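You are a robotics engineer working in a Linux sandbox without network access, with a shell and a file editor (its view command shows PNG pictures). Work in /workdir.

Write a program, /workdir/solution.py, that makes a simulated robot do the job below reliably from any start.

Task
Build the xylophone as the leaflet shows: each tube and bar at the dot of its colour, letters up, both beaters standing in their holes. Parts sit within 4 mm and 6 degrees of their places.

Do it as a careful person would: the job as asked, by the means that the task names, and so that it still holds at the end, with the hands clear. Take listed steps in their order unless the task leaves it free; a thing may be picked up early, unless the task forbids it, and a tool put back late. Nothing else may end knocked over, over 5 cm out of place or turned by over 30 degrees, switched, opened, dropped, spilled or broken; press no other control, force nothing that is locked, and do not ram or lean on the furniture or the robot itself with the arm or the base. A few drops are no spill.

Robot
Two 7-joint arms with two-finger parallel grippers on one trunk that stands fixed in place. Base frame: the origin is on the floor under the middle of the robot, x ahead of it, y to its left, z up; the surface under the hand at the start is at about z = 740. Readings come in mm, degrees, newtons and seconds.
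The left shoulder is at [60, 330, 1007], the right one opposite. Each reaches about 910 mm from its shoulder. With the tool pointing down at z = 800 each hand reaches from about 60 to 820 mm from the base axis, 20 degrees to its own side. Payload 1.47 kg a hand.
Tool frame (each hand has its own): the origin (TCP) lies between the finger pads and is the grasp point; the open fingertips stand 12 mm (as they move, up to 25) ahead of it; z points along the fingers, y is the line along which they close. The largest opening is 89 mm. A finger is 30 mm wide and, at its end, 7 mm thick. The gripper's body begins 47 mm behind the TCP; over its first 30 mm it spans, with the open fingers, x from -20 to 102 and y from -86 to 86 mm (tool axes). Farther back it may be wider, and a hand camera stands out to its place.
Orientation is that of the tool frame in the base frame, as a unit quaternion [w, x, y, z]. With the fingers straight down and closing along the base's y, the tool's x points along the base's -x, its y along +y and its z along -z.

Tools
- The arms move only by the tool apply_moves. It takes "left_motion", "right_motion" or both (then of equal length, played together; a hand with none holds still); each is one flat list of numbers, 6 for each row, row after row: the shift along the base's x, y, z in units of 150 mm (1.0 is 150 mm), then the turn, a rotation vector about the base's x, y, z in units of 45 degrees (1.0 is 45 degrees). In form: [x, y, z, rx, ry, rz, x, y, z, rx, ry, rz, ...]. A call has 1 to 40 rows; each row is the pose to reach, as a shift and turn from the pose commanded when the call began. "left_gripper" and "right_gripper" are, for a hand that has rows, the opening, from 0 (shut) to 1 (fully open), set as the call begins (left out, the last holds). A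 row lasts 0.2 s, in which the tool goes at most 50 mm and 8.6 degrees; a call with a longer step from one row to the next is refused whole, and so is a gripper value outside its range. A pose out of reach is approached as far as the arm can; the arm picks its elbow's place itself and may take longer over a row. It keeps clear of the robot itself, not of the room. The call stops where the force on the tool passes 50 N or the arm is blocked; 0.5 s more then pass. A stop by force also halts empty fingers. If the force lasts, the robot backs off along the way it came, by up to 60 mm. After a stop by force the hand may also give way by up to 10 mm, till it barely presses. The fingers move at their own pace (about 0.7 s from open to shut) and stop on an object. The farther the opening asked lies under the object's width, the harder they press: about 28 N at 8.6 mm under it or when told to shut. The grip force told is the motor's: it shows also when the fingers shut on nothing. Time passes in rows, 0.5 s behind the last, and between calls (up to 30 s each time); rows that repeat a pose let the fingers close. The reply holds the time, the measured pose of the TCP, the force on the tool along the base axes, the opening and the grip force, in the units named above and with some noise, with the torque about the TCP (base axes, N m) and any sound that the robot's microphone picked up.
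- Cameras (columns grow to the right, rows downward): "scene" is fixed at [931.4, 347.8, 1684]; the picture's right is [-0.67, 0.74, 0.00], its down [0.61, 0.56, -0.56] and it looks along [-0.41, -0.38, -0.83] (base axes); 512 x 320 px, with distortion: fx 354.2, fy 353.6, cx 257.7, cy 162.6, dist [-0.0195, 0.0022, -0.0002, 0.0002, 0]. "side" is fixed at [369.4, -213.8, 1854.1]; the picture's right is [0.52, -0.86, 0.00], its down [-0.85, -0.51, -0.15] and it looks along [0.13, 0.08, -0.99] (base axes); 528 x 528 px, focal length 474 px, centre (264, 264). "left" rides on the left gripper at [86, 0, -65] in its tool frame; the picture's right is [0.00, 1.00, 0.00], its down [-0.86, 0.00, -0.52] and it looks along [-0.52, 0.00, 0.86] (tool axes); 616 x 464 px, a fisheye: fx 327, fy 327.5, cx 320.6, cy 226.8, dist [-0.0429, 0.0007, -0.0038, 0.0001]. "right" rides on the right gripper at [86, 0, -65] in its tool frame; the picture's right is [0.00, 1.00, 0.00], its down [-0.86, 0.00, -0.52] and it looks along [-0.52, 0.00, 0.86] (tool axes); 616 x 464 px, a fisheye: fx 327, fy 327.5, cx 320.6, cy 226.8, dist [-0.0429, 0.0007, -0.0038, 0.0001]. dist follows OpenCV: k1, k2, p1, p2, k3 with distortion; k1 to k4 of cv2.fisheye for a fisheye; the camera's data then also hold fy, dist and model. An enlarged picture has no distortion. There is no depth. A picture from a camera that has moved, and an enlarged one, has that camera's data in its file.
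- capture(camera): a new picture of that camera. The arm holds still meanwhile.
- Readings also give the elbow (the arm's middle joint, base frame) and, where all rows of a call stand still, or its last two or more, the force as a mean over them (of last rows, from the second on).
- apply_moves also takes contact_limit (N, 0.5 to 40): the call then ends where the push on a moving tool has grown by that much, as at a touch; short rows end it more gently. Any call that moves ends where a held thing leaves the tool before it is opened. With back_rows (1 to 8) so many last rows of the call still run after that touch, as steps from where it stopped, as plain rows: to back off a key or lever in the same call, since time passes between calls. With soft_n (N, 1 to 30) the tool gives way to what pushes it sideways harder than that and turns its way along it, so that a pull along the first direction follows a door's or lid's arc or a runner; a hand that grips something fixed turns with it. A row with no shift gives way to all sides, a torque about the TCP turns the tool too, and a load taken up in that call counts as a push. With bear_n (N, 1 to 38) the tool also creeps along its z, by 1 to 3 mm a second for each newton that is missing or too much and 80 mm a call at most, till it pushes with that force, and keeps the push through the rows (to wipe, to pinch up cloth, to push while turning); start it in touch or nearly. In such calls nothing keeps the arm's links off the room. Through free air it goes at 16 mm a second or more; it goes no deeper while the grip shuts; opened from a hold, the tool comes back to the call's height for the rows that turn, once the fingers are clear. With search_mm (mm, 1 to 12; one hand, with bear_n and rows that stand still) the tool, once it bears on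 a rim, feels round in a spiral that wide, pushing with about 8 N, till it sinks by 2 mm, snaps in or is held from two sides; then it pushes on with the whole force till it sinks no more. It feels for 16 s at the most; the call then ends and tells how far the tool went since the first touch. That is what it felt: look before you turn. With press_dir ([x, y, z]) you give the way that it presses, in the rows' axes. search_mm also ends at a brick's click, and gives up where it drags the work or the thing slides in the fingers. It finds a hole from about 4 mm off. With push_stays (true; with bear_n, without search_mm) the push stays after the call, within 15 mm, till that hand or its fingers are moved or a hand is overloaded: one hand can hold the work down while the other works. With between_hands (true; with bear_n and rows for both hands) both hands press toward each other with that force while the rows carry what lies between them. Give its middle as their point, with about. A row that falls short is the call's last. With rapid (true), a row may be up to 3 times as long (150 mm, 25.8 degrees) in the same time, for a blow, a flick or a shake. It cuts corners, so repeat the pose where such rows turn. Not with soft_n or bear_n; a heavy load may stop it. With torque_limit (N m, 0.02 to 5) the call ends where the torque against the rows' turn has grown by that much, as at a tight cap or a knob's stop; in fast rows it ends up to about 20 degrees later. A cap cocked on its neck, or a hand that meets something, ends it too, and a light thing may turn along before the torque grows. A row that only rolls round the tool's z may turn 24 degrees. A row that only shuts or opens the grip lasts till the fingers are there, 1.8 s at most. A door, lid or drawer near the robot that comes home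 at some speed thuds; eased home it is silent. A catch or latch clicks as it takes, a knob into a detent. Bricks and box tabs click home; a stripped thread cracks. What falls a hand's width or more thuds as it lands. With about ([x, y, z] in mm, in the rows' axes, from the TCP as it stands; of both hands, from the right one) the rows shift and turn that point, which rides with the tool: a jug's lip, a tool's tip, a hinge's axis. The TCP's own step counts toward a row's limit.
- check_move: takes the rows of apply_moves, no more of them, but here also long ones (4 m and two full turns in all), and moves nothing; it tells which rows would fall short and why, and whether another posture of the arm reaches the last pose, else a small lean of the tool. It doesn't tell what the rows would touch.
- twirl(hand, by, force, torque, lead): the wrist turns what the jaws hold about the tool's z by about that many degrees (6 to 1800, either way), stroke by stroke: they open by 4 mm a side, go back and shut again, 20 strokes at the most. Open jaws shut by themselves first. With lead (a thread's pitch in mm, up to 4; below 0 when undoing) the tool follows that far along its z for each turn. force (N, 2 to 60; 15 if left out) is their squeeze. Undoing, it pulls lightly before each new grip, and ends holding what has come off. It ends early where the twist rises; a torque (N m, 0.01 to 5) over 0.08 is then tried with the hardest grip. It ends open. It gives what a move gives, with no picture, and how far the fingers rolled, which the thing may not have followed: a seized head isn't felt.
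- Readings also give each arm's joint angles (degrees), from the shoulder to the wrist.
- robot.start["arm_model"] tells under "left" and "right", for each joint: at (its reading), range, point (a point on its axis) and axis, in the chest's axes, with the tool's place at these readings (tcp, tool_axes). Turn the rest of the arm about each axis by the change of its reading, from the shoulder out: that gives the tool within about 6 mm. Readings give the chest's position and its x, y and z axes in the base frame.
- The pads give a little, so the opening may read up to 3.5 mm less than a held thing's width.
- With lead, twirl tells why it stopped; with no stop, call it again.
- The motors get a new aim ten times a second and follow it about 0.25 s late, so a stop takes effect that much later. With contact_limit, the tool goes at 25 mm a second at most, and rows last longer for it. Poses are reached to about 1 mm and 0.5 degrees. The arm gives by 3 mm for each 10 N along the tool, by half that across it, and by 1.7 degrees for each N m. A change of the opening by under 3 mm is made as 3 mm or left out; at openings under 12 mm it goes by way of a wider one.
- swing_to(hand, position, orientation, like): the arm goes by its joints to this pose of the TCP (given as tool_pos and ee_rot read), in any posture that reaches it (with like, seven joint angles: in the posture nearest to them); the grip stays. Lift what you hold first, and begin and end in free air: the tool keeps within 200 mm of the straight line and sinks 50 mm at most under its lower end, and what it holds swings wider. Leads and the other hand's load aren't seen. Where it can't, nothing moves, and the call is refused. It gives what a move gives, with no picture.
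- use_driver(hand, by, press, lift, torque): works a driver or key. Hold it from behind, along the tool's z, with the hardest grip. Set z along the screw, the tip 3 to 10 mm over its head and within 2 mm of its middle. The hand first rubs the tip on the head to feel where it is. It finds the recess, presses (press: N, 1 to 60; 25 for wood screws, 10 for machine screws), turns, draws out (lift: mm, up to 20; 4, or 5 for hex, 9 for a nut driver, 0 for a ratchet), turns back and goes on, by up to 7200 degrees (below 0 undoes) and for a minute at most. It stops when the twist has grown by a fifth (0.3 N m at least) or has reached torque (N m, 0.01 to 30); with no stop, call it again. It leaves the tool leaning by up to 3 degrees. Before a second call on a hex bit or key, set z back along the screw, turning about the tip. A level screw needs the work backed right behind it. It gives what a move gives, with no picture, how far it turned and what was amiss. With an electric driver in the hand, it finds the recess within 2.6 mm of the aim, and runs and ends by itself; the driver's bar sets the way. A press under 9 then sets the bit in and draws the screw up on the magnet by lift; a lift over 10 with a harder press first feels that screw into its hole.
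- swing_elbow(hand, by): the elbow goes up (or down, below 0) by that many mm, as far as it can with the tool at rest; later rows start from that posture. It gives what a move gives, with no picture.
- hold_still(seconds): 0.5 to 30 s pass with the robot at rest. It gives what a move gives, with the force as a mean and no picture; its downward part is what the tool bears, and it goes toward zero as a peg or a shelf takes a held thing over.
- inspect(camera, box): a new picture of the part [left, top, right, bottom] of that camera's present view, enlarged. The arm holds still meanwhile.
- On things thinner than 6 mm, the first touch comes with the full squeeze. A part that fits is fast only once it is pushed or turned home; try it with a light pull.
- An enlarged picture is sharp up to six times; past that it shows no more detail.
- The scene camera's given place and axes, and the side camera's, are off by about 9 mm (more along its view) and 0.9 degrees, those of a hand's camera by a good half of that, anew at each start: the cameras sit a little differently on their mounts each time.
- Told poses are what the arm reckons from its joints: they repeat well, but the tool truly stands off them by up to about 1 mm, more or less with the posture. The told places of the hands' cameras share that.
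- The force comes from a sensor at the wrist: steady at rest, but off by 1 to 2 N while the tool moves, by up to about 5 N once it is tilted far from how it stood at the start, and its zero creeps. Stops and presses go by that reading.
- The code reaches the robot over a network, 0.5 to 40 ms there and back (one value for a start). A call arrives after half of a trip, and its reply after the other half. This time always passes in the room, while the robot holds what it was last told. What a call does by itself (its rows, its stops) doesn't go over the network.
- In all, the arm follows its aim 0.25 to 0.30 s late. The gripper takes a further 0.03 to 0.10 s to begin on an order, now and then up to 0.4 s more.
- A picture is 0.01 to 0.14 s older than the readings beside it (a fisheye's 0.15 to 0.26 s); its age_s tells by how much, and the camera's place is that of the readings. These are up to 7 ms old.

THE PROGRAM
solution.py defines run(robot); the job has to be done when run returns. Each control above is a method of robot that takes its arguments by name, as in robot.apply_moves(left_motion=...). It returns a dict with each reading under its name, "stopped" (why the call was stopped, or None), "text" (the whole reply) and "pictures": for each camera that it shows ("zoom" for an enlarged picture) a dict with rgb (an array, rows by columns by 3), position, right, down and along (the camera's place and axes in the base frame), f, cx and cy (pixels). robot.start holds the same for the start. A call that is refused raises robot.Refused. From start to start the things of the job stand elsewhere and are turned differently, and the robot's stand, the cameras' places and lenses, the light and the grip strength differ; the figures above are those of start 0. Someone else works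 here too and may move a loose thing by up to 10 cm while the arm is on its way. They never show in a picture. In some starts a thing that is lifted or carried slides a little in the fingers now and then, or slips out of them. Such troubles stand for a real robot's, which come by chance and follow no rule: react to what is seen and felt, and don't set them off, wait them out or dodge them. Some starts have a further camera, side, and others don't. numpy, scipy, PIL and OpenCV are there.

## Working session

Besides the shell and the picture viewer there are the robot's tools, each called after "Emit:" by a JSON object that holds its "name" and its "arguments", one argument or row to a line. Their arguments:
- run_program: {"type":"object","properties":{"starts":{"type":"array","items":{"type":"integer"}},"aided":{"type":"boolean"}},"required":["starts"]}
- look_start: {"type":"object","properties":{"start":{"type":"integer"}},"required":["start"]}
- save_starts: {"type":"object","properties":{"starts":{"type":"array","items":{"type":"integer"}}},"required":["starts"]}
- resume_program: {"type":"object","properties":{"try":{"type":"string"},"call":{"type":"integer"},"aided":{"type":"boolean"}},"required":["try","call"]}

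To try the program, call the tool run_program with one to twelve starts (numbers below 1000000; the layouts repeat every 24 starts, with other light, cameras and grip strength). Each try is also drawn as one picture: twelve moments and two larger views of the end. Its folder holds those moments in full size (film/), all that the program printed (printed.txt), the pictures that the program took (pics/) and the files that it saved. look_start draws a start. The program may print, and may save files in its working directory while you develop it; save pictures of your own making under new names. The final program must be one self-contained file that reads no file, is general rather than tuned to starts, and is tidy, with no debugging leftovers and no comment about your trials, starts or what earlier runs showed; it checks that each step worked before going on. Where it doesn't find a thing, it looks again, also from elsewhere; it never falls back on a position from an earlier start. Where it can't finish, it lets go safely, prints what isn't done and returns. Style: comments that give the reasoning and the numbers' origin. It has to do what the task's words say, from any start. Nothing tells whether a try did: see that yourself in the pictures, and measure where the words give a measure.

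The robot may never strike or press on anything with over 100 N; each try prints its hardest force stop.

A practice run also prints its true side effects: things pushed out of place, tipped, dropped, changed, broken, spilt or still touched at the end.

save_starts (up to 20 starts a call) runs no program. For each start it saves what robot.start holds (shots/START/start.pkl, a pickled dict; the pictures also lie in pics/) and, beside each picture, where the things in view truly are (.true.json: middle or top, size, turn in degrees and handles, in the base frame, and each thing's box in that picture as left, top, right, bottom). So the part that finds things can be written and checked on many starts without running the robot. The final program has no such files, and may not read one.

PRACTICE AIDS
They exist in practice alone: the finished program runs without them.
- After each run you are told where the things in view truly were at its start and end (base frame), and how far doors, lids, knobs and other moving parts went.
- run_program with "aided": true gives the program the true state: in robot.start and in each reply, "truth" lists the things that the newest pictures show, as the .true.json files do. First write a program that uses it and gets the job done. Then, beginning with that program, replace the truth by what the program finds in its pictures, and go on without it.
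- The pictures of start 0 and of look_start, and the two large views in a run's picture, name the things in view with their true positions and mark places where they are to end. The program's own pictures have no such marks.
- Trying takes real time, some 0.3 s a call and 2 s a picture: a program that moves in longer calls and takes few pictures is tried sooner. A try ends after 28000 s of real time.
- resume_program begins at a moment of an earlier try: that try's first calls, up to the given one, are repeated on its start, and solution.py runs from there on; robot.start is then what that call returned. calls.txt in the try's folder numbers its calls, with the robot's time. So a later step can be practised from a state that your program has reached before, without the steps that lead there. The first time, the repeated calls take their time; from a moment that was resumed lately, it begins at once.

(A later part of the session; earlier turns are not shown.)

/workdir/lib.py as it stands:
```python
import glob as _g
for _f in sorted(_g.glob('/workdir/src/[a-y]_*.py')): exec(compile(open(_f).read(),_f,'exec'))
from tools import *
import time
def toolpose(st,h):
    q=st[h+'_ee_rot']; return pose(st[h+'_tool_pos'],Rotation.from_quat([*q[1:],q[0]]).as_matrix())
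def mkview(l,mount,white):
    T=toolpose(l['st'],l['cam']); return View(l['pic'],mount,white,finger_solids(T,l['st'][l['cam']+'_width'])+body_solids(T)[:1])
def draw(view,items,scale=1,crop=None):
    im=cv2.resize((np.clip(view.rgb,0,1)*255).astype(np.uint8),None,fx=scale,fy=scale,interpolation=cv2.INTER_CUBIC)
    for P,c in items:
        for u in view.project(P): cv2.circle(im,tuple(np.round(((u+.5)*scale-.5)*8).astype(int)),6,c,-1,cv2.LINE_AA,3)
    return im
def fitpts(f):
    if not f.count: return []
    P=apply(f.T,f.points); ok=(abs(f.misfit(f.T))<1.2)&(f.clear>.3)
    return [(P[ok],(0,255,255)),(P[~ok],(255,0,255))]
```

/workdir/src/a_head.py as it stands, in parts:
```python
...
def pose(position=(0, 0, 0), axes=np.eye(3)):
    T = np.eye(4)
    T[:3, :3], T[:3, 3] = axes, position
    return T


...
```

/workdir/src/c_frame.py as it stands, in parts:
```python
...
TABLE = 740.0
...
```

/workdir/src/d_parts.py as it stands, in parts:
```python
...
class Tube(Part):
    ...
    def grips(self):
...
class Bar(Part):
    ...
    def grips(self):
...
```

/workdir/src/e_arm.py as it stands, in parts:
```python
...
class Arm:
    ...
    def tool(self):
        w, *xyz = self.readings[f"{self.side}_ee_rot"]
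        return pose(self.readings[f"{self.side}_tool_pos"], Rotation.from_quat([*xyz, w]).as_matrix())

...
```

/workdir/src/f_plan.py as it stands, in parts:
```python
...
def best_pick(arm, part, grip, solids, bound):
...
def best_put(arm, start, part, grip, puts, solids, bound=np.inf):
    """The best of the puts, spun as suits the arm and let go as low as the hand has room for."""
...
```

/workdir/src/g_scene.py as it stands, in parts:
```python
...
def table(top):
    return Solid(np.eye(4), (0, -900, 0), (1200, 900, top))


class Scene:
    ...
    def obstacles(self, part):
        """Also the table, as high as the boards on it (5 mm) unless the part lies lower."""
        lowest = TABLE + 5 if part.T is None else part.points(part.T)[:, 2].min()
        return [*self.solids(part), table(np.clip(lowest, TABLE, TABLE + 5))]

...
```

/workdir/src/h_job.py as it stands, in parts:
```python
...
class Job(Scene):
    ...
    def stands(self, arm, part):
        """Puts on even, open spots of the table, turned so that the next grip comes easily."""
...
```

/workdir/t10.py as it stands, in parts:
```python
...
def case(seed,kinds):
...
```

```bash
cd /workdir && cat src/g_scene.py src/h_job.py
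```

```text
# ---------------------------------------------------------------- where things are

SURE = 0.8          # true fits mostly get marks above this
FAIR = 0.72         # look-alikes stay below this
LIKELY = 0.6        # worth a closer look
# Where parts may be set down: well inside the table's edges and before the leaflet.
CELL = 4.0
CELLS = grid(np.arange(460, 690, CELL), np.arange(-400, 401, CELL), [TABLE]).reshape(-1, 201, 3)


def table(top):
    return Solid(np.eye(4), (0, -900, 0), (1200, 900, top))


class Scene:
    """Keeps track of the frame and the parts, and takes the hands round them."""

    def __init__(self, robot):
        readings = dict(robot.start)
        self.left, self.right = Arm(robot, readings, "left"), Arm(robot, readings, "right")
        self.frame = Frame()
        self.tubes, self.bars = [Tube(i) for i in range(6)], [Bar(i) for i in range(6)]
        self.beaters = [Beater(0), Beater(1)]
        self.parts = [*self.tubes, *self.bars, *self.beaters]
        self.block = []                         # the wooden block in which the beaters come
        self.even = np.zeros(CELLS.shape[:2])   # how far round each cell no edge was seen
        self.arm = None                         # the one that is away from home

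    def solids(self, without=None):
        solids = [] if self.frame.T is None else self.frame.solids(self.frame.T)
        for part in self.parts:
            if part is not without and part.T is not None:
                solids += part.solids(part.T)
        return solids + self.block

    def obstacles(self, part):
        """Also the table, as high as the boards on it (5 mm) unless the part lies lower."""
        lowest = TABLE + 5 if part.T is None else part.points(part.T)[:, 2].min()
        return [*self.solids(part), table(np.clip(lowest, TABLE, TABLE + 5))]

    # ------------------------------------------------------------ getting about

    def go(self, *waypoints, **options):
        stopped = self.arm.move(*waypoints, **options)
        if stopped:
            raise Setback(f"the {self.arm.side} arm was stopped: {stopped}")

    def carry(self, goal, load=()):
        """Takes hand and load to the goal, no higher than keeps them 15 mm clear on the way."""
        arm = self.arm
        points = np.vstack([hand_points(round(arm.width))[::3], *(solid.surface(8) for solid in load)])
        solids = [*self.solids(), table(TABLE + 25)]        # for low things that aren't known
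        way = [arm.tool, *arm.between(arm.tool, goal, 16)]
        heights = []
        for T in way:
            clear = (h for h in range(0, 300, 8) if clearance(apply(T, points) + Z * h, solids, 20) > 15)
            heights.append(T[2, 3] + next(clear, 300))
        # Rise a step early and sink a step late, and don't dip between two obstacles.
        heights = maximum_filter1d(heights, 3)
        heights = np.minimum(np.maximum.accumulate(heights), np.maximum.accumulate(heights[::-1])[::-1])
        self.go(*(arm.within_reach(raised(T, z - T[2, 3])) for T, z in zip(way, heights)), goal, step=24)

    def travel(self, arm, goal, opening):
        """Takes an empty hand to the goal: on a long way up, across by the joints, and down."""
        if self.arm not in (None, arm):
            self.park()
        self.arm = arm
        if norm(gap(arm.tool, goal)) < 70:
            self.carry(goal)
            if abs(arm.width - opening) > 10:
                arm.set_fingers(opening)
            return
        # A swing may sink by 50 mm. Nothing stands higher than the beaters, wherever they are.
        top = max([TABLE + 180, *(p.T[2, 3] for p in self.beaters if p.T is not None)]) + 75
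        up, over = (arm.within_reach(raised(T, max(0, top - apply(T, hand_points(OPEN))[:, 2].min())))
                    for T in (arm.tool, goal))
        if norm(gap(arm.tool, up)) > 5:
            self.go(up)
        if arm.swing(over):
            raise Setback(f"the {arm.side} arm was stopped on its way")
        self.go(goal, opening=opening)

    def park(self):
        if self.arm:
            self.travel(self.arm, self.arm.home, OPEN)
            self.arm = None

    def look_at(self, target, distance, tilt=31, bearing=0, arm=None):
        """A picture from that far, or from higher where the hand has no room."""
        if arm is None:
            near = self.left if target[1] > 0 else self.right
            arm = self.arm if self.arm and target[1] * self.arm.sign > -100 else near
        T = arm.viewpoint(np.asarray(target, float), bearing * arm.sign, tilt, distance)
        while arm.room([T], OPEN, self.solids()) < 25:
            T = arm.within_reach(raised(T, 15))
        self.travel(arm, T, OPEN)
        return arm.look()

    # ------------------------------------------------------------ the frame

    def fit_frame(self, view, guess, screens=()):
        slack = [10, 10, 10, 1.5, 1.5, 4]       # enough for a camera not yet calibrated
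        for reach in (8, 3):
            built_in = [s for part in self.parts if part.seated for s in part.solids(guess @ part.place)]
            fit = Fit(view, self.frame, guess, slack, reach, [*screens, *built_in])
            guess = fit.T
        return fit

    def spot_frame(self, view, screens=()):
        """The frame's fit, wherever it stands in the picture; None if it isn't there."""
        layers = self.frame.template([bar.slot for bar in self.bars if bar.seated])
        fits = [self.fit_frame(view, pose((x, y, DECK)) @ turn(Z, yaw + half), screens)
                for _, x, y, yaw in scan(view, layers, MIDDLE, 280, np.arange(0, 360, 4), 4, 6)
                for half in (0, 180)]
        best = max(fits, key=lambda fit: fit.support * ramp(fit.count, 0, 100))
        return best if best.support > 0.77 and best.count > 80 else None

    def set_frame(self, T):
        self.frame.T = T
        for part in self.parts:
            if part.seated:
                part.T = T @ part.place

    def find_frame(self, arm):
        for x, y, height in ((590, 120, 380), (540, 20, 320), (680, 40, 340), (600, 250, 340)):
            fit = self.spot_frame(self.look_at((x, y * arm.sign, DECK), height, arm=arm))
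            if fit:
                return self.set_frame(fit.T)
        raise Setback("the frame wasn't found")

    def calibrate_camera(self, arm):
        """The frame is seen from all round; what is left over is the camera's mount error."""
        for _ in range(3):
            if self.frame.T is None:
                self.find_frame(arm)
            fits = []
            for bearing, tilt, distance in ((70, 31, 240), (-40, 52, 250), (-70, 31, 240), (0, 15, 260)):
                view = self.look_at(self.frame.T[:3, 3], distance, tilt, bearing, arm)
                fit = self.fit_frame(view, self.frame.T)
                if fit.support < 0.77:
                    fit = self.spot_frame(view)
                if fit:
                    fits.append(fit)
                    self.frame.T = fit.T
            if len(fits) >= 3:
                mount, T, misfit = calibrate(fits)
                if misfit < 1.0:
                    arm.mount = mount
                    return self.set_frame(T)
            self.frame.T = None
        raise Setback(f"the {arm.side} camera couldn't be calibrated")

    def follow_frame(self, view, screens=()):
        """Measures the frame anew. Returns False if it is seen not to be where it was."""
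        screens = [*screens, *(s for p in self.parts if p.T is not None for s in p.solids(p.T))]
        level = pose((*self.frame.T[:2, 3], DECK)) @ turn(Z, heading(self.frame.T[:3, 0]))
        fit = Fit(view, self.frame, level, [2, 2, 0.5, 0.1, 0.1, 1], 3, screens)
        if fit.count > 60 and fit.support > 0.6:
            self.set_frame(fit.T)
        return fit.count <= 60 or fit.support > 0.6

    # ------------------------------------------------------------ the parts

    def spot(self, view, part, centre, radius, rests, mistaken=()):
        """The part's best sighting in the picture, as (mark, pose)."""
        screens = self.solids(part)
        twins = [solid for other in self.parts if other is not part and other.stuff == part.stuff
                 and other.T is not None for solid in other.solids(other.T)]
        best = (0.0, None)
        for rest in rests:
            for mark, T in part.sightings(view, rest, centre, radius, screens):
                middle = apply(T, part.middle)
                if (mark > best[0] + 0.04 and clearance(middle[None], twins) > 6
                        and screens[0].distance(T[:3, 3]) > 0       # not inside the frame
                        and all(norm(middle - wrong) > 15 for wrong in mistaken)):
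                    best = (mark, T)
            if best[0] > SURE + 0.05:
                break
        return best

    def note_even_spots(self, view):
        seen = view.sees(CELLS.reshape(-1, 3), self.solids()[:1]).reshape(self.even.shape)
        even = seen & (view.sample("uneven", view.project(CELLS)) < 0.5)
        self.even = np.maximum(self.even, CELL * cv2.distanceTransform(np.uint8(even), cv2.DIST_L2, 5))

    def survey(self, arm, parts, spots):
        """Looks straight down on the spots and keeps the best sighting of each part."""
        marks = dict.fromkeys(parts, LIKELY)
        for x, y in spots:
            view = self.look_at((x, y, TABLE), 370, arm=arm)
            self.note_even_spots(view)
            for part in parts:
                if marks[part] < SURE + 0.1:
                    mark, T = self.spot(view, part, view.eye, 290, part.rests()[:2])
                    if mark > marks[part]:
                        marks[part], part.T = mark, T

    def note_block(self):
        """It is 160 by 50 by 45 mm, with the beaters 80 mm apart along its middle."""
        if all(beater.T is not None for beater in self.beaters):
            a, b = (apply(beater.T, beater.leads[0]) for beater in self.beaters)
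            if abs(norm(b - a) - 80) < 15:
                T = pose((*(a + b)[:2] / 2, TABLE)) @ turn(Z, heading(b - a))
                self.block = [Solid(T, (-82, -27, 0), (82, 27, 45))]

    def search(self, part):
        """Looks for the part all over the table, beginning where it was last."""
        spots = sorted(grid([500, 700], [-380, -190, 0, 190, 380]), key=lambda s: norm(s - part.last_seen))
        mistaken = []
        for x, y in [part.last_seen, *spots]:
            view = self.look_at((x, y, TABLE), 370)
            self.note_even_spots(view)
            for _ in range(2):
                mark, T = self.spot(view, part, view.eye, 250, part.rests() + part.odd_rests(), mistaken)
                if mark < LIKELY:
                    break
                # A look-alike doesn't hold up when it is seen nearer and from another side.
                part.T = T
                if self.look_closely(self.look_at(part.points(T).mean(0), 220, 40), part) > FAIR:
                    return
                mistaken.append(apply(T, part.middle))
                part.T = None
        raise Setback("it wasn't found")

    def look_closely(self, view, wanted):
        """Measures the wanted part and its neighbours anew, and returns the wanted one's mark."""
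        centre = apply(wanted.T, wanted.middle)
        for part in [p for p in self.parts if p is not wanted and not p.seated] + [wanted]:
            mark, T, rests, screens = 0.0, None, part.rests(), self.solids(part)
            if part.T is not None:
                middle = apply(part.T, part.middle)
                if part is not wanted and (norm(middle - centre) > 170
                                           or part.in_sight(view, part.T, screens) < 0.7):
                    continue
                mark, T = part.judge(view, part.T, screens)
                rests.insert(0, pose(-middle * [1, 1, 0]) @ part.T)
            if mark < SURE:
                again = self.spot(view, part, centre if T is None else middle, 130, rests)
                if again[0] > mark + 0.05:
                    mark, T = again
            if mark > (LIKELY if part is wanted else SURE):
                part.T = T
            elif part.T is not None and (part is wanted or mark < 0.35):
                part.lose(middle)
        if mark > LIKELY and norm((wanted.T - self.frame.T @ wanted.place)[:3, 3]) < 10:
            self.check(view, wanted)
        return mark

    def check(self, view, part):
        """Notes whether the part is seen to sit in its place."""
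        self.follow_frame(view)
        place = self.frame.T @ part.place
        part.seated, T = part.sits(view, place, self.solids(part))
        part.T = place if part.seated else T


# ---------------------------------------------------------------- the job

ATTEMPTS = 14       # for each part; one that has fallen may take three to four
TOUCH = 5           # N; the force reading is off by up to 2 N while the tool moves


class Job(Scene):
    """Takes the parts to their places one by one."""

    def __init__(self, robot):
        super().__init__(robot)
        self.grip = None        # how the hand at work holds its part

    # ------------------------------------------------------------ planning

    def places(self, part):
        """Puts in its place, where it may be let go once it is 8 mm in."""
        return [Put(cost, self.frame.T @ part.place @ lean, min(30, part.travel - 8))
                for cost, lean in part.leeway]

    def stands(self, arm, part):
        """Puts on even, open spots of the table, turned so that the next grip comes easily."""
        solids, puts = self.solids(part), []
        here = arm.tool[:3, 3] if part.T is None else part.T[:3, 3]
        costs = (6 * ramp(self.even, 30, 12) + norm(CELLS - here, axis=2) / 150
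                 + 6 * ramp(clearance(CELLS[:, :, None] + Z * 20, solids, 130), 130, 30))
        for _ in range(6):
            best = np.unravel_index(costs.argmin(), costs.shape)
            spot, facing = CELLS[best], heading(arm.shoulder - CELLS[best])
            for cost, attitude in part.stands:
                rest = part.resting(attitude, TABLE + 5)
                for yaw in part.yaws(rest, 30):
                    T = pose(spot * [1, 1, 0]) @ turn(Z, yaw) @ rest
                    points = part.points(T)
                    free = clearance(points, solids)
                    if free > 12 and (np.abs(points - MIDDLE)[:, :2] < (190, 460)).all():
                        askew = abs(abs(wrap(yaw - facing)) - 50) / 30 * (rest[2, 2] < 0.1)
                        puts.append(Put(costs[best] + cost + askew + 4 * ramp(free, 60, 12), T, 6))
            costs[norm(CELLS - spot, axis=2) < 70] = np.inf
        return puts

    def plan(self, part):
        """Directly to its place if one grip serves at both ends. Else it is set down for a new
        grip, and if there is no room for any grip, it is dragged."""
        solids, at_put = self.obstacles(part), [*self.solids(part), table(TABLE + 5)]
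        arms = [self.left, self.right][::1 if part.T[1, 3] > -60 else -1]

        def examine(cost, option, bound):
            arm, grip, puts = option
            pick = best_pick(arm, part, grip, solids, bound - cost)
            put = pick and best_put(arm, pick.tool, part, grip, puts, at_put, bound - cost - pick.cost)
            return put and pick._replace(cost=cost + pick.cost + put.cost,
                                         stands=None if puts is places else puts)

        # To line a part up, the camera has to look down on it.
        grips, places = part.grips(), self.places(part)
        sighted = [g for g in grips if angle(apply(inv(g.T), CAMERA) - part.leads.mean(0), Z) < 50]
        plan = cheapest([(grip.cost + 6 * (arm is arms[1]), (arm, grip, places))
                         for arm in arms for grip in sighted], examine)
        for arm in arms:
            if plan is None:
                stands = self.stands(arm, part)
                plan = cheapest([(grip.cost, (arm, grip, stands)) for grip in grips], examine)
        plan = plan or best_drag(arms[0], part, solids) or best_drag(arms[1], part, solids)
        if plan is None:
            raise Setback("no hand has room and reach to take it")
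        return plan

    # ------------------------------------------------------------ taking a part

    def approach(self, part):
        """Brings a hand over the part and returns the plan, or None if the part is in its place.

        The part may be moved while the arm is on its way, so the last look comes last.
        """
        seen_from = None
        for _ in range(8):
            if part.T is None:
                self.search(part)
            if part.seated:
                return None
            plan = self.plan(part)
            hover = plan.arm.within_reach(backed(plan.tool, HOVER))
            if seen_from is not None and plan.arm is self.arm and norm(gap(seen_from, hover)) < 18:
                return plan
            self.travel(plan.arm, hover, plan.opening)
            self.look_closely(self.arm.look(), part)
            seen_from = None if part.T is None else hover
            if part.T is None:
                part.missed.append(plan.tool)
        raise Setback("it couldn't be seen clearly")

    def pick(self, part, plan):
        arm = self.arm
        part.missed.append(plan.tool)
        self.go(backed(plan.tool, 32), opening=plan.opening)
        touched = arm.move(plan.tool, step=5, contact_limit=TOUCH + 1)
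        if norm(gap(arm.tool, plan.tool)[:3]) > 5:
            raise Setback("the fingers met something on the way down")
        if touched:         # the tips come forward as they shut
            self.go(raised(arm.tool, 2))
        arm.set_fingers(0)
        if not arm.holds or abs(arm.width - plan.grip.span) > 8:
            raise Setback(f"the fingers shut to {arm.width:.0f} mm, not {plan.grip.span:.0f}")
        # The fingers centre the part between them.
        astray = (inv(arm.tool) @ part.T - plan.grip.T)[:3, 3]
        self.grip = plan.grip._replace(T=pose(astray * [1, 0, 1]) @ plan.grip.T)
        part.missed.pop()
        part.lose(part.T[:3, 3])
        self.go(raised(arm.tool, part.lift), step=15)

    def drag(self, part, plan):
        """The pads hold better than the table, so the part comes along under the fingertips."""
        arm = self.arm
        arm.set_fingers(0)
        self.go(backed(plan.tool, 14))
        if not arm.move(raised(plan.tool, -8), step=2, contact_limit=TOUCH):
            raise Setback("the fingertips didn't meet it")
        self.go(pose(plan.drag) @ arm.tool, step=5, bear_n=6, press_dir=[0, 0, -1])
        part.T = pose(plan.drag) @ part.T
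        self.go(backed(arm.tool, HOVER))

    # ------------------------------------------------------------ with the part in hand

    def refit(self, view, shape, play, slides):
        """Fits the shape where the held part was and, if that is poor, where it may have slid to."""
        tool = self.arm.tool

        def fit(guess):
            return Fit(view, shape, tool @ guess, play, 3, axes=tool[:3, :3])

        best = fit(self.grip.T)
        if best.support < SURE:
            other = max((fit(nudge(self.grip.T, slide)) for slide in slides), key=lambda f: f.support)
            if other.support > best.support + 0.08:
                best = other
        if best.support < 0.55:
            return False
        self.grip = self.grip._replace(T=inv(tool) @ best.T)
        return True

    def measure_grip(self, view, part):
        """Where the part is in the fingers now. It can only slide and turn between the pads."""
        shape, turns = (part.ball, [0]) if part in self.beaters else (part, np.arange(-30, 31, 5))
        slides = grid(np.arange(-12, 13, 6), [0], [-5, 0, 5, 10], [0], turns, [0])
        if not self.refit(view, shape, part.play, slides):
            raise Setback("it isn't seen well in the fingers")

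    def measure_tip(self, view, beater):
        """A beater's tip and its socket are a mere 9 pixels wide, so the picture is enlarged."""
        close = self.arm.enlarge(view, apply(self.arm.tool @ self.grip.T, beater.leads[0]))
        self.refit(close, beater.tip, [0.01, 0.01, 0.01, 1, 2, 1],
                   grid([0], [0], [0], [0], np.arange(-24, 24.1, 1.5), [0]))
        socket = self.frame.T @ pose(Frame.SOCKETS[beater.slot])
        shaft = cylinder(self.arm.tool @ self.grip.T, 2, -beater.length, 0)
        fit = Fit(close, self.frame.socket, socket, [4, 4, 0.01, 1, 1, 1], 6, [shaft])
        if fit.support > 0.65:
            self.set_frame(pose(gap(socket, fit.T)[:3]) @ self.frame.T)

    def steer(self, goal, **options):
        """Takes the held part straight to that pose. Returns whether it touched something."""
        stopped = self.arm.move(goal @ inv(self.grip.T), **options)
        if not self.arm.holds:
            raise Setback("it slipped out of the fingers")
        return bool(stopped)

    def choose_put(self, part, puts):
        put = best_put(self.arm, self.arm.tool, part, self.grip, puts, self.obstacles(part))
        if put is None:
            raise Setback("it can't be put there as it is held")
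        return put

    def hover(self, part, T):
        """Carries the part to that pose and measures it there."""
        self.carry(self.arm.within_reach(T @ inv(self.grip.T)), part.solids(self.grip.T))
        if not self.arm.holds:
            raise Setback("it slipped out of the fingers")
        view = self.arm.look()
        self.measure_grip(view, part)
        return view

    def line_up(self, part, offset):
        """Holds the part so far from where it enters, and measures it and the frame in one
        picture. Returns the put."""
        def hovering(put):
            return pose(self.frame.T[:3, :3] @ (offset + Z * part.travel)) @ put.goal

        put = self.choose_put(part, self.places(part))
        for _ in range(4):
            view = self.hover(part, hovering(put))
            if not self.follow_frame(view, part.solids(self.arm.tool @ self.grip.T)):
                self.go(self.arm.within_reach(raised(self.arm.tool, 130)))
                fit = self.spot_frame(self.arm.look(), part.solids(self.arm.tool @ self.grip.T))
                if fit is None:
                    raise Setback("the frame isn't seen where it was")
                self.set_frame(fit.T)
            elif part in self.beaters:
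                self.measure_tip(view, part)
            put = self.choose_put(part, self.places(part))
            if norm(gap(self.arm.tool @ self.grip.T, hovering(put))) < 4 + offset[2] / 3:
                break
        return put

    def insert(self, part):
        """Tries gently to enter, each time where the hole most likely is after the misses so far.

        The arm lands up to 0.5 mm off its aim, which is most of the clearance. A miss may turn
        the part in the fingers, so it is measured anew each time.
        """
        spots = grid(np.arange(-6, 6.1, 0.5), np.arange(-6, 6.1, 0.5), [0]) * part.clearance
        odds = np.exp(-(norm(spots, axis=1) / (2 * part.clearance)) ** 2)
        for _ in range(12):
            self.line_up(part, part.lookout)
            put = self.line_up(part, Z * 10)
            entry = raised(put.goal, part.travel)
            aim = pose(spots[odds.argmax()]) @ entry
            self.steer(raised(aim, 7))
            self.steer(raised(aim, 4))
            if not self.steer(raised(aim, -8), step=1.5, contact_limit=TOUCH):
                # On from where it went in. Should it bind, it slides home once it is let go.
                T = self.arm.tool @ self.grip.T
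                self.steer(raised(T, put.goal[2, 3] + put.drop - T[2, 3]), step=4, contact_limit=TOUCH + 1)
                self.let_go(part)
                return self.check(self.arm.look(), part)
            tried = (apply(self.arm.tool @ self.grip.T, part.leads) - apply(entry, part.leads)).mean(0)
            odds *= 0.5 + ramp(norm((spots - tried)[:, :2], axis=1) / part.clearance, 0.5, 1.5)
            self.steer(raised(aim, 20))
        raise Setback("it doesn't go in")

    def set_down(self, part, stands):
        """Sets the held part on the table, or as gently as can be right where it is."""
        try:
            self.hover(part, raised(self.choose_put(part, stands).goal, 45))
            goal = self.choose_put(part, stands).goal
            self.carry(raised(goal, 15) @ inv(self.grip.T), part.solids(self.grip.T))
        except Setback:
            if not self.arm.holds:
                raise
        T = self.arm.tool @ self.grip.T
        self.steer(raised(T, TABLE - 6 - part.points(T)[:, 2].min()), step=3, contact_limit=TOUCH)
        self.let_go(part)

    def let_go(self, part):
        arm = self.arm
        part.T, self.grip = arm.tool @ self.grip.T, None
        arm.set_fingers(max(arm.width + SLACKEN + 1, 14))       # the opening reads a little low in a hold
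        self.go(backed(arm.tool, 28), step=10)
        self.go(arm.within_reach(backed(arm.tool, 30)))

    def recover(self, part):
        """After a setback: leaves the hand empty and in free air."""
        arm = self.arm
        if self.grip and arm.holds:
            with contextlib.suppress(Setback):
                return self.set_down(part, self.stands(arm, part))
        if self.grip:
            part.lose((arm.tool @ self.grip.T)[:3, 3])
            self.grip = None
        if arm:
            arm.set_fingers(max(arm.width + SLACKEN, 36))
            arm.move(arm.within_reach(backed(arm.tool, HOVER)))

    # ------------------------------------------------------------ the whole

    def install(self, part):
        """Works on the part till it is seen in its place, or three approaches in a row fail."""
        fruitless = 0
        for _ in range(ATTEMPTS):
            if part.seated or fruitless == 3:
                return
            fruitless += 1
            try:
                plan = self.approach(part)
                fruitless = 0
                if plan is None:
                    return
                if plan.grip is None:
                    self.drag(part, plan)
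                    continue
                self.pick(part, plan)
                if plan.stands:
                    self.set_down(part, plan.stands)
                else:
                    self.insert(part)
            except Setback as setback:
                print(f"{part.name}: {setback}")
                self.recover(part)

    def inspect(self):
        """A last look at all that shows from above; the tubes were checked before they were covered."""
        for parts in (self.bars[:3], self.bars[3:], self.beaters):
            view = self.look_at(apply(self.frame.T, np.mean([p.place[:3, 3] for p in parts], 0)), 230, 20)
            for part in parts:
                if part.seated:
                    self.check(view, part)

    def build(self):
        for arm in (self.left, self.right):
            arm.swing(arm.home)
        self.calibrate_camera(self.right)
        self.survey(self.right, self.bars, ((540, -300), (720, -300)))
        self.calibrate_camera(self.left)
        self.survey(self.left, self.tubes + self.beaters, ((500, 170), (500, 360), (690, 280)))
        self.note_block()
        for _ in range(2):
            for part in self.parts:
                if part not in self.bars or self.tubes[part.slot].seated:      # a bar covers its hole
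                    self.install(part)
            self.inspect()
            if all(part.seated for part in self.parts):
                break


def run(robot):
    job = Job(robot)
    for step in (job.build, job.park):
        try:
            step()
        except Setback as setback:
            print(setback)
    missing = [part.name for part in job.parts if not part.seated]
    print("Not in place: " + ", ".join(missing) if missing else "The xylophone is built.")
```

```bash
cd /workdir && cat t10.py build.py dev_tail.py t5.py lg.sh; ls
```

```text
# kinematic multi-step test: random falls, hugging walls half of the time
from t5 import *
import collections
def plot(J,p,txt):
    im=np.full((300,500,3),40,np.uint8)
    def px(P): return np.stack([250-P[:,1]*.5,(900-P[:,0])*.5],1).astype(int)
    for s in J.solids(p): cv2.polylines(im,[cv2.convexHull(px(s.surface(10)))],True,(200,200,200))
    for s in p.solids(p.T): cv2.polylines(im,[cv2.convexHull(px(s.surface(10)))],True,(255,80,0))
    cv2.putText(im,txt,(4,14),0,.45,(255,255,0)); return im
def settle(p,T):
    c=apply(T,p.middle)
    if isinstance(p,Bar):
        A=np.eye(4) if T[2,2]>0 else turn(Y,180); yaw=heading(T[:3,1])-90
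    else:
        A=np.eye(4) if T[2,2]>.95 else p.attitudes[1]; yaw=heading(T[:3,2])
    return pose((*c[:2],0))@turn(Z,yaw)@p.resting(A,TABLE)
def case(seed,kinds):
    rng=np.random.default_rng(seed)
    s=int(rng.integers(24)); J=setup(s); k={'t':rng.integers(0,6),'b':rng.integers(6,12),'m':rng.integers(12,14)}[kinds[rng.integers(len(kinds))]]
    for p in J.parts[:k]: p.T=J.frame.T@p.place; p.seated=True
    p=J.parts[k]; T0=p.T
    if T0 is None: return None
    hug=rng.random()<.5
    A=(p.attitudes[1] if rng.random()<.9 or k>11 else p.attitudes[2]) if p not in J.bars else [np.eye(4),np.eye(4),turn(Y,90),turn(Y,180)][rng.integers(4)]
    for _ in range(5000):
        xy=T0[:3,3]+(J.frame.T[:3,3]-T0[:3,3])*rng.uniform(0,1)+rng.normal(0,50,3)
        p.T=pose((*xy[:2],0))@turn(Z,rng.uniform(0,360))@p.resting(A,TABLE)
        P=p.points(p.T)
        if clearance(P,J.solids(p))>0 and P[:,0].min()>380 and P[:,0].max()<830 and (not hug or np.mean(np.sort(J.solids()[0].distance(P))[:len(P)//3])<14): return s,J,p
if __name__=='__main__':
  ims=[]; res=[]; t0=time.time(); seed=int(sys.argv[1])
  while time.time()-t0<float(sys.argv[3]) and len(ims)<9:
    seed+=1; c=case(seed,sys.argv[2])
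    if not c: continue
    s,J,p=c; seq=''; t1=time.time()
    for _ in range(7):
        try: pl=J.plan(p)
        except Setback: seq+='!'; break
        if pl.grip and not pl.stands: seq+='P'; break
        if pl.grip:
            seq+='S'; T0=p.T; p.T=None; arm=pl.arm; arm.readings[arm.side+'_tool_pos']=pl.tool[:3,3]; arm.readings[arm.side+'_ee_rot']=kin.R2q(pl.tool[:3,:3])
            put=best_put(arm,pl.tool,p,pl.grip,pl.stands,J.obstacles(p)); p.T=settle(p,put.goal) if put else T0; seq+='' if put else '?'
        else: seq+='D'; p.T=pose(pl.drag)@p.T
    res.append(seq)
    if seq[-1]!='P' or len(seq)>4: ims.append(plot(J,p,f'{seed} {p.name} {seq} z{p.T[2,2]:.1f}')); print(seed,p.name,seq,round(time.time()-t1),flush=True)
  print(collections.Counter(res))
  if ims: sheet(ims,3,'a'+sys.argv[2])
import glob,sys
s=''.join(open(f).read() for f in sorted(glob.glob('/workdir/src/[a-y]_*.py')))
if 'final' not in sys.argv: s+=open('/workdir/dev_tail.py').read()
for a in sys.argv[1:]:
    if a.endswith('.py'): s+='\n'+open(a).read()
compile(s,'solution.py','exec'); open('/workdir/solution.py','w').write(s); print(len(s.split('\n')),'lines')


# ======================================================== development tracing
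import pickle, time as _time, traceback, builtins
_L=[]; _V=[]; _F=[]; _J=[None]
def _n(*a):
    _L.append(' '.join(str(x) for x in a))
def _r(v,k=1): return '['+' '.join('%g'%(x+0) for x in np.round(np.asarray(v,float),k))+']'
def _wrap(cls,name,after=None,before=None):
    f=getattr(cls,name)
    def g(self,*a,**k):
        if before: before(self,*a,**k)
        r=f(self,*a,**k)
        if after: after(self,r,*a,**k)
        return r
    setattr(cls,name,g)
_calls=[0]
def _call(s,r,name,**k):
    _calls[0]+=1; R=s.readings
    _n(f"  #{_calls[0]} {s.side[0]} {name[:5]} n{len(k.get(s.side+'_motion',[]))//6}",{a:(round(b,2) if isinstance(b,float) else b) for a,b in k.items() if 'motion' not in a and a not in('position','orientation','like','hand')} or '',R[s.side+'_tool_pos'],'F',R[s.side+'_wrist_force'],'w',s.width,'q',[int(x) for x in R[s.side+'_joint angles']],'t',R['time_s'],r or '')
    if 'short' in R['text'] or 'thud' in R['text']: _n('   TEXT',[l for l in R['text'].split('\n') if 'short' in l or 'thud' in l])
_wrap(Arm,'call',_call)
class _Tap:
    def __init__(s,robot): s._r=robot; s.start=robot.start; s.Refused=robot.Refused; s.truth=None
    def __getattr__(s,k): return getattr(s._r,k)
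    def capture(s,**k):
        r=s._r.capture(**k); _calls[0]+=1; s.truth=r.get('truth'); s.pic={a:b for a,b in r['pictures'][k['camera']].items() if a!='rgb'}; return r
    def inspect(s,**k):
        r=s._r.inspect(**k); _calls[0]+=1; s.pic={a:b for a,b in r['pictures']['zoom'].items() if a!='rgb'}; return r
def _look(s,v,*a):
    v.id=len(_V); _V.append(dict(side=s.side,pic=s.robot.pic,mount=s.mount,white=s.white,tool=s.tool,width=s.width,truth=s.robot.truth,call=_calls[0],frame=_J[0].frame.T,even=_J[0].even.astype(np.uint8),block=[(b.T,b.half) for b in _J[0].block],parts=[(p.T,p.seated) for p in _J[0].parts],grip=getattr(_J[0],'grip',None) and tuple(_J[0].grip)))
    _n(f"  #{_calls[0]} VIEW {v.id}")
_wrap(Arm,'look',_look); _wrap(Arm,'enlarge',_look)
def _fit(s,r,view,shape,guess,*a,**k):
    _F.append((view.id,getattr(shape,'name','frame') if not isinstance(shape,Shape) else shape.edges.__name__.split('_')[0],s.T,s.support,s.count))
_wrap(Fit,'__init__',_fit)
def _tr(part,T):
    t=_V[-1]['truth']
    if not t or T is None: return ''
    name=part.name.replace('tube','resonator') if 'beater' not in part.name else 'xylophone beater'
    c=apply(T,part.middle if 'beater' not in part.name else (0,0,-80.5)); q=[x for x in t if x['name']==name]
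    if not q: return 'truth?'
    q=min(q,key=lambda x:norm(c-x['centre'])); return f"err{_r(c-q['centre'],0)} tilt{angle(T[:3,2],Z):.0f}/{q['tilt']}"
_wrap(Scene,'calibrate_camera',lambda s,r,arm:_n('CAL',arm.side,_r(arm.mount,2),'frame',_r(s.frame.T[:3,3]),round(heading(s.frame.T[:3,0]),1)))
_wrap(Scene,'spot',lambda s,r,v,part,c,rad,rests,*a,**k:_n(' SPOT' if len(rests)>6 else ' spot','v%d'%v.id,part.name,round(r[0],2),r[1] is not None and _r(r[1][:3,3],0),_tr(part,r[1])))
_wrap(Scene,'look_closely',lambda s,r,v,part:_n(' close','v%d'%v.id,round(r,2),part.T is not None and _r(part.T[:3,3],0),_tr(part,part.T)))
_old=[None,None]
_wrap(Scene,'follow_frame',lambda s,r,*a:_n(' frame',r,round(_F[-1][3],2),_F[-1][4],_r(gap(_old[0],s.frame.T),2)),lambda s,*a:_old.__setitem__(0,s.frame.T))
def _gd(T): return f"az{azimuth(T):.0f} tilt{np.degrees(np.arctan2(T[2,0],-T[2,2])):.0f} lean{np.degrees(np.arcsin(T[2,1])):.0f}"
_wrap(Job,'pick',None,lambda s,part,r:_n(' PICK',round(r.cost,1),r.arm.side[0],_gd(r.tool),'open',round(r.opening),'STAGE' if r.stands else 'direct'))
_wrap(Job,'drag',None,lambda s,part,r:_n(' DRAG',round(r.cost,1),r.arm.side[0],_gd(r.tool),_r(r.drag,0)))
def _bs(v,part): 
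    f=[f for f in _F if f[0]==v.id and f[1] in (part.name,'ball')]; return f"{f[0][3]:.2f}/{f[0][4]}"+(f" best{max(x[3] for x in f):.2f}" if len(f)>1 else '') if f else '-'
_wrap(Job,'measure_grip',lambda s,r,v,part:_n(' grip','v%d'%v.id,_bs(v,part),_r(gap(_old[0],s.grip.T)),_tr(part,s.arm.tool@s.grip.T)),lambda s,*a:_old.__setitem__(0,s.grip.T))
_wrap(Job,'steer',lambda s,r,*a,**k:k.get('step')==1.5 and _n(' peck','MISS' if r else 'in',_gd(s.arm.tool)))
_wrap(Job,'measure_tip',lambda s,r,v,part:_n(' tip','v%d'%(len(_V)-1),_r(gap(_old[0],s.grip.T)),'sup %.2f'%max(f[3] for f in _F if f[0]==len(_V)-1 and f[1]=='tip'),'socket %.2f'%_F[-1][3],_r(gap(_old[1],s.frame.T)[:2]),_tr(part,s.arm.tool@s.grip.T)),lambda s,*a:_old.__setitem__(slice(0,2),[s.grip.T,s.frame.T]))
_wrap(Job,'let_go',lambda s,r,part:_n(' let go',_r(part.T[:3,3],0),'tilt',round(angle(part.T[:3,2],Z))))
_wrap(Scene,'check',lambda s,r,v,part:_n(' CHECK' if part.seated else ' CHECK-NO','v%d'%v.id,part.name,round(_F[-1][3],2),_r(gap(s.frame.T@part.place,_F[-1][2])),_tr(part,_F[-1][2])))
_wrap(Job,'install',None,lambda s,part:part.seated or _n('INSTALL',part.name,'call',_calls[0],'cpu',round(_time.process_time())))
_wrap(Job,'__init__',lambda s,r,*a:_J.__setitem__(0,s))
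_wrap(Setback,'__init__',lambda s,r,*a:_n('SETBACK #%d'%_calls[0],*a))
def inject(chance,seed,most=2):
    """development only: lets the part fall somewhere on the way"""
    rng=np.random.default_rng(seed); go=Scene.go; carry=Scene.carry; state={'on':False}; count={}
    def carry2(s,goal,load=()):
        key=sum(p.seated for p in s.parts)
        state['on']=bool(load) and norm(gap(s.arm.tool,goal)[:3])>90 and count.get(key,0)<most and rng.random()<chance
        count[key]=count.get(key,0)+state['on']
        carry(s,goal,load)
    def go2(s,*w,**k):
        if not state['on']: return go(s,*w,**k)
        state['on']=False; i=int(rng.integers(1,len(w))); go(s,*w[:i],**k); s.arm.move(*w[i:i+3],opening=s.arm.width+10,**k); s.arm.set_fingers(0)
        _n('INJECT at',_r(s.arm.tool[:3,3],0)); raise Setback('injected drop')
    Scene.carry=carry2; Scene.go=go2
_run=run
def run(robot):
    try: DEV(_Tap(robot)) if 'DEV' in globals() else _run(_Tap(robot))
    except Exception: _n(traceback.format_exc()); print(traceback.format_exc()[-700:])
    _n('END call',_calls[0],'cpu',round(_time.process_time()))
    open('log.txt','w').write('\n'.join(_L)+'\n'); pickle.dump((_V,_F),open('log.pkl','wb'))
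from lib import *
import sys
import kin
class FakeRobot:
    def __init__(s,st): s.start=st
def setup(s):
    st=load(s); J=Job(FakeRobot(st)); t=truth(s); f=t['xylophone frame']; J.frame.T=pose((*f['centre'][:2],DECK))@turn(Z,f['yaw'])
    for p in J.tubes:
        q=t.get(p.stuff+' resonator'); p.T=pose((*q['centre'][:2],q['foot_top_z'][1])) if q else None
    for p in J.bars:
        q=t.get(p.stuff+' bar')
        if q:
            R=turn(Z,q['yaw'])
            if q['tilt']>10: R=turn(Y,q['tilt'])@R
            p.T=pose(q['centre'])@R@pose(Z*7)
    for p,q in zip(J.beaters,[v for k,v in t.items() if 'beater' in k][:2]): p.T=pose((*q['centre'][:2],918))
    J.note_block(); J.even[:]=40
    for a in (J.left,J.right): a.readings[a.side+'_tool_pos']=a.home[:3,3]; a.readings[a.side+'_ee_rot']=kin.R2q(a.home[:3,:3])
    return J
def show(J,p):
    try: pl=J.plan(p)
    except Setback: return 'NONE'
    T=pl.tool
    return f"{'S' if pl.stands else '' if pl.grip else 'DRAG'}{pl.cost:.1f}{pl.arm.side[0]}:t{np.degrees(np.arctan2(T[2,0],-T[2,2])):.0f}"+(f"l{np.degrees(np.arcsin(T[2,1])):.0f}" if abs(T[2,1])>.05 else '')
if __name__=='__main__':
  fall='fall' in sys.argv; rng=np.random.default_rng(0)
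  for s in [int(a) for a in sys.argv[1:] if a!='fall']:
    J=setup(s); out=[]; t0=time.time()
    for p in J.parts:
        if p.T is None: out.append('?'); continue
        if fall:
            T0=p.T
            while True:
                xy=T0[:3,3]+(J.frame.T[:3,3]-T0[:3,3])*rng.uniform(0,1)+rng.normal(0,50,3)
                A=p.attitudes[1] if p not in J.bars else [np.eye(4),np.eye(4),turn(Y,90),turn(Y,180)][rng.integers(4)]
                p.T=pose((*xy[:2],0))@turn(Z,rng.uniform(0,360))@p.resting(A,TABLE)
                if clearance(p.points(p.T),J.solids(p))>0 and xy[0]>400: break
            out.append(show(J,p)+f"({clearance(p.points(p.T),J.solids(p)):.0f})")
        else: out.append(show(J,p))
        p.T=J.frame.T@p.place; p.seated=True
    print(s,' '.join(out),round(time.time()-t0,1),flush=True)
#!/bin/bash
# lg.sh run [pattern] : condensed log
for d in /workdir/runs/$1; do echo "== $d"; grep -v "^  #" $d/log.txt | grep -v "^ spot\|astray\|^ frame True" | sed 's/np.float64//g' | cut -c1-${2:-150}; done
G.pkl
base.py
build.py
cal.pkl
cam.py
camb.py
dbg.py
dev_tail.py
dz.py
e1.py
e2.py
ed.py
geo.py
kin.py
lg.sh
lib.py
mkres.py
o1.txt
pics
res.py
runs
shots
solution.py
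src
src_ctx2
src_ctx3
start0
t1.py
t10.py
t2.py
t3.py
t4.py
t5.py
t6.py
t7.py
t8.py
t9.py
tools.py
v
```

View /workdir/v/at.png

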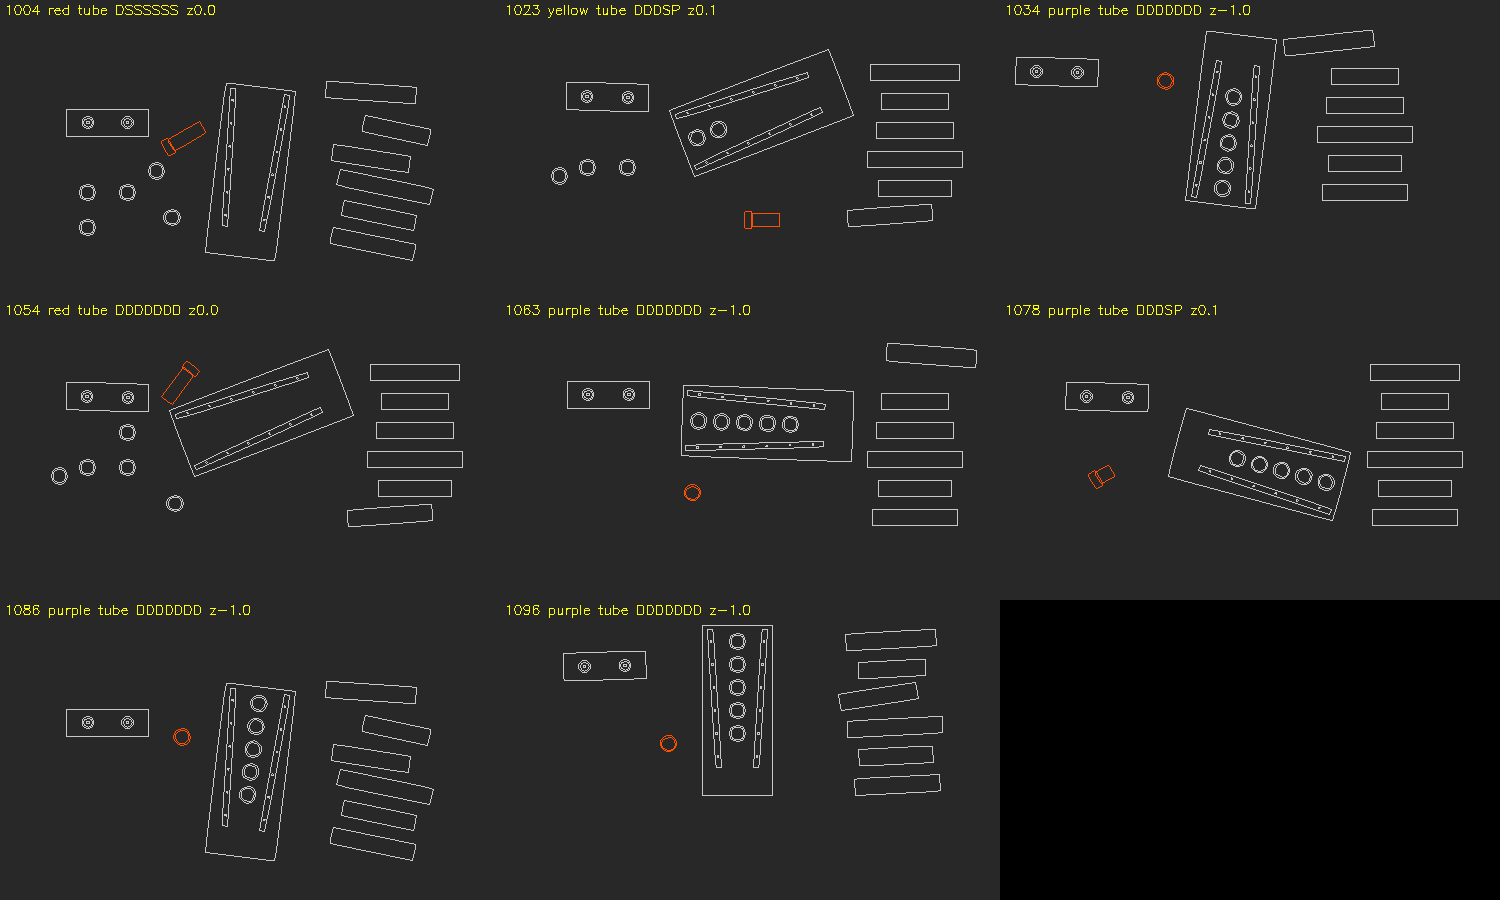

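View /workdir/v/abbm.png

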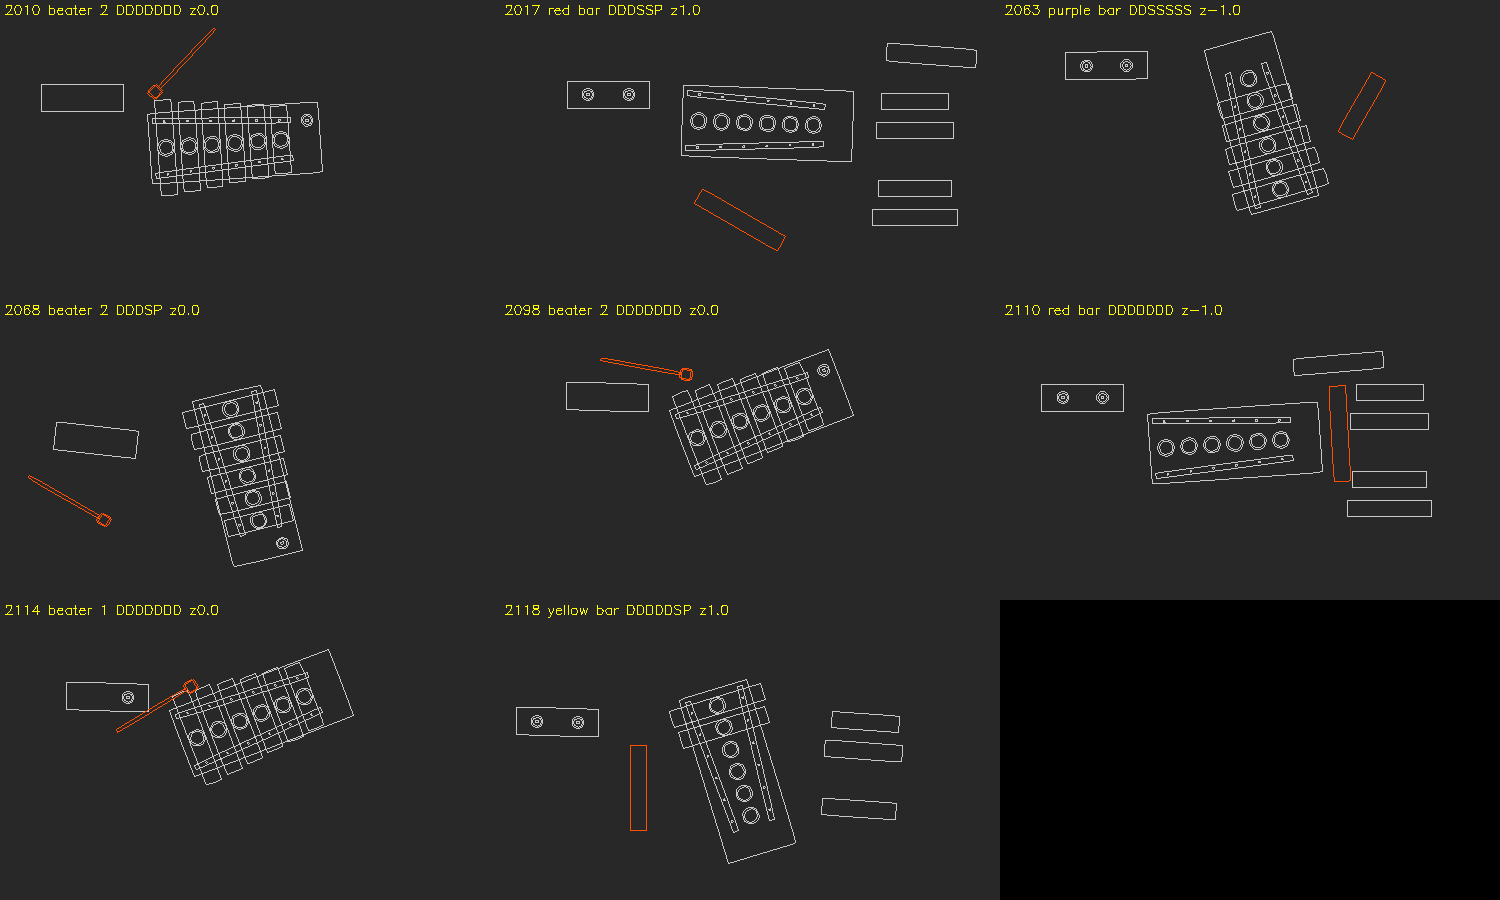

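```bash
cd /workdir && export OMP_NUM_THREADS=1 && cat > t11.py <<'E'
from t10 import *
for seed,kinds in [(1063,'t'),(1096,'t'),(1004,'t'),(2063,'bbm')]:
    s,J,p=case(seed,kinds)
    if seed in (1063,1096): p.T=pose((-60,0,0))@p.T if seed==1063 else pose((0,40,0))@p.T
    print(seed,p.name,p.T[:3,3].round(), J.frame.T[:3,3])
    solids=J.obstacles(p); at_put=[*J.solids(p),table(TABLE+5)]
    for arm in (J.left,J.right):
        st=J.stands(arm,p)
        for i,g in enumerate(p.grips()):
            pk=best_pick(arm,p,g,solids,np.inf)
            if pk and (seed<2000 or i%1==0):
                put=best_put(arm,pk.tool,p,g,st,at_put)
                print(' ',arm.side,i,round(g.cost,1),round(pk.cost,1),'tilt',round(np.degrees(np.arctan2(pk.tool[2,0],-pk.tool[2,2]))),put and (round(put.cost,1),put.goal[:3,3].round(),put.goal[:3,2].round(1)))
E
python3 t11.py 2>&1 | head -70
```

```text
1063 purple tube [499. -23. 740.] [653. -35. 838.]
  left 24 5 0.7 tilt 55 None
  left 25 5 0.7 tilt 65 None
  left 26 5 0.9 tilt -33 None
  right 24 5 0.6 tilt 55 None
  right 25 5 0.9 tilt 65 None
  right 26 5 0.7 tilt -33 None
1096 purple tube [613. 155. 740.] [679.  25. 838.]
  left 24 5 0.8 tilt 55 None
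  left 25 5 1.0 tilt 65 None
  left 26 5 0.7 tilt -33 None
  right 24 5 1.1 tilt 55 None
  right 25 5 0.7 tilt 65 None
  right 26 5 2.9 tilt -33 None
1004 red tube [544.  79. 757.] [556.  -1. 838.]
2063 purple bar [723. -95. 740.] [654. -23. 838.]
```

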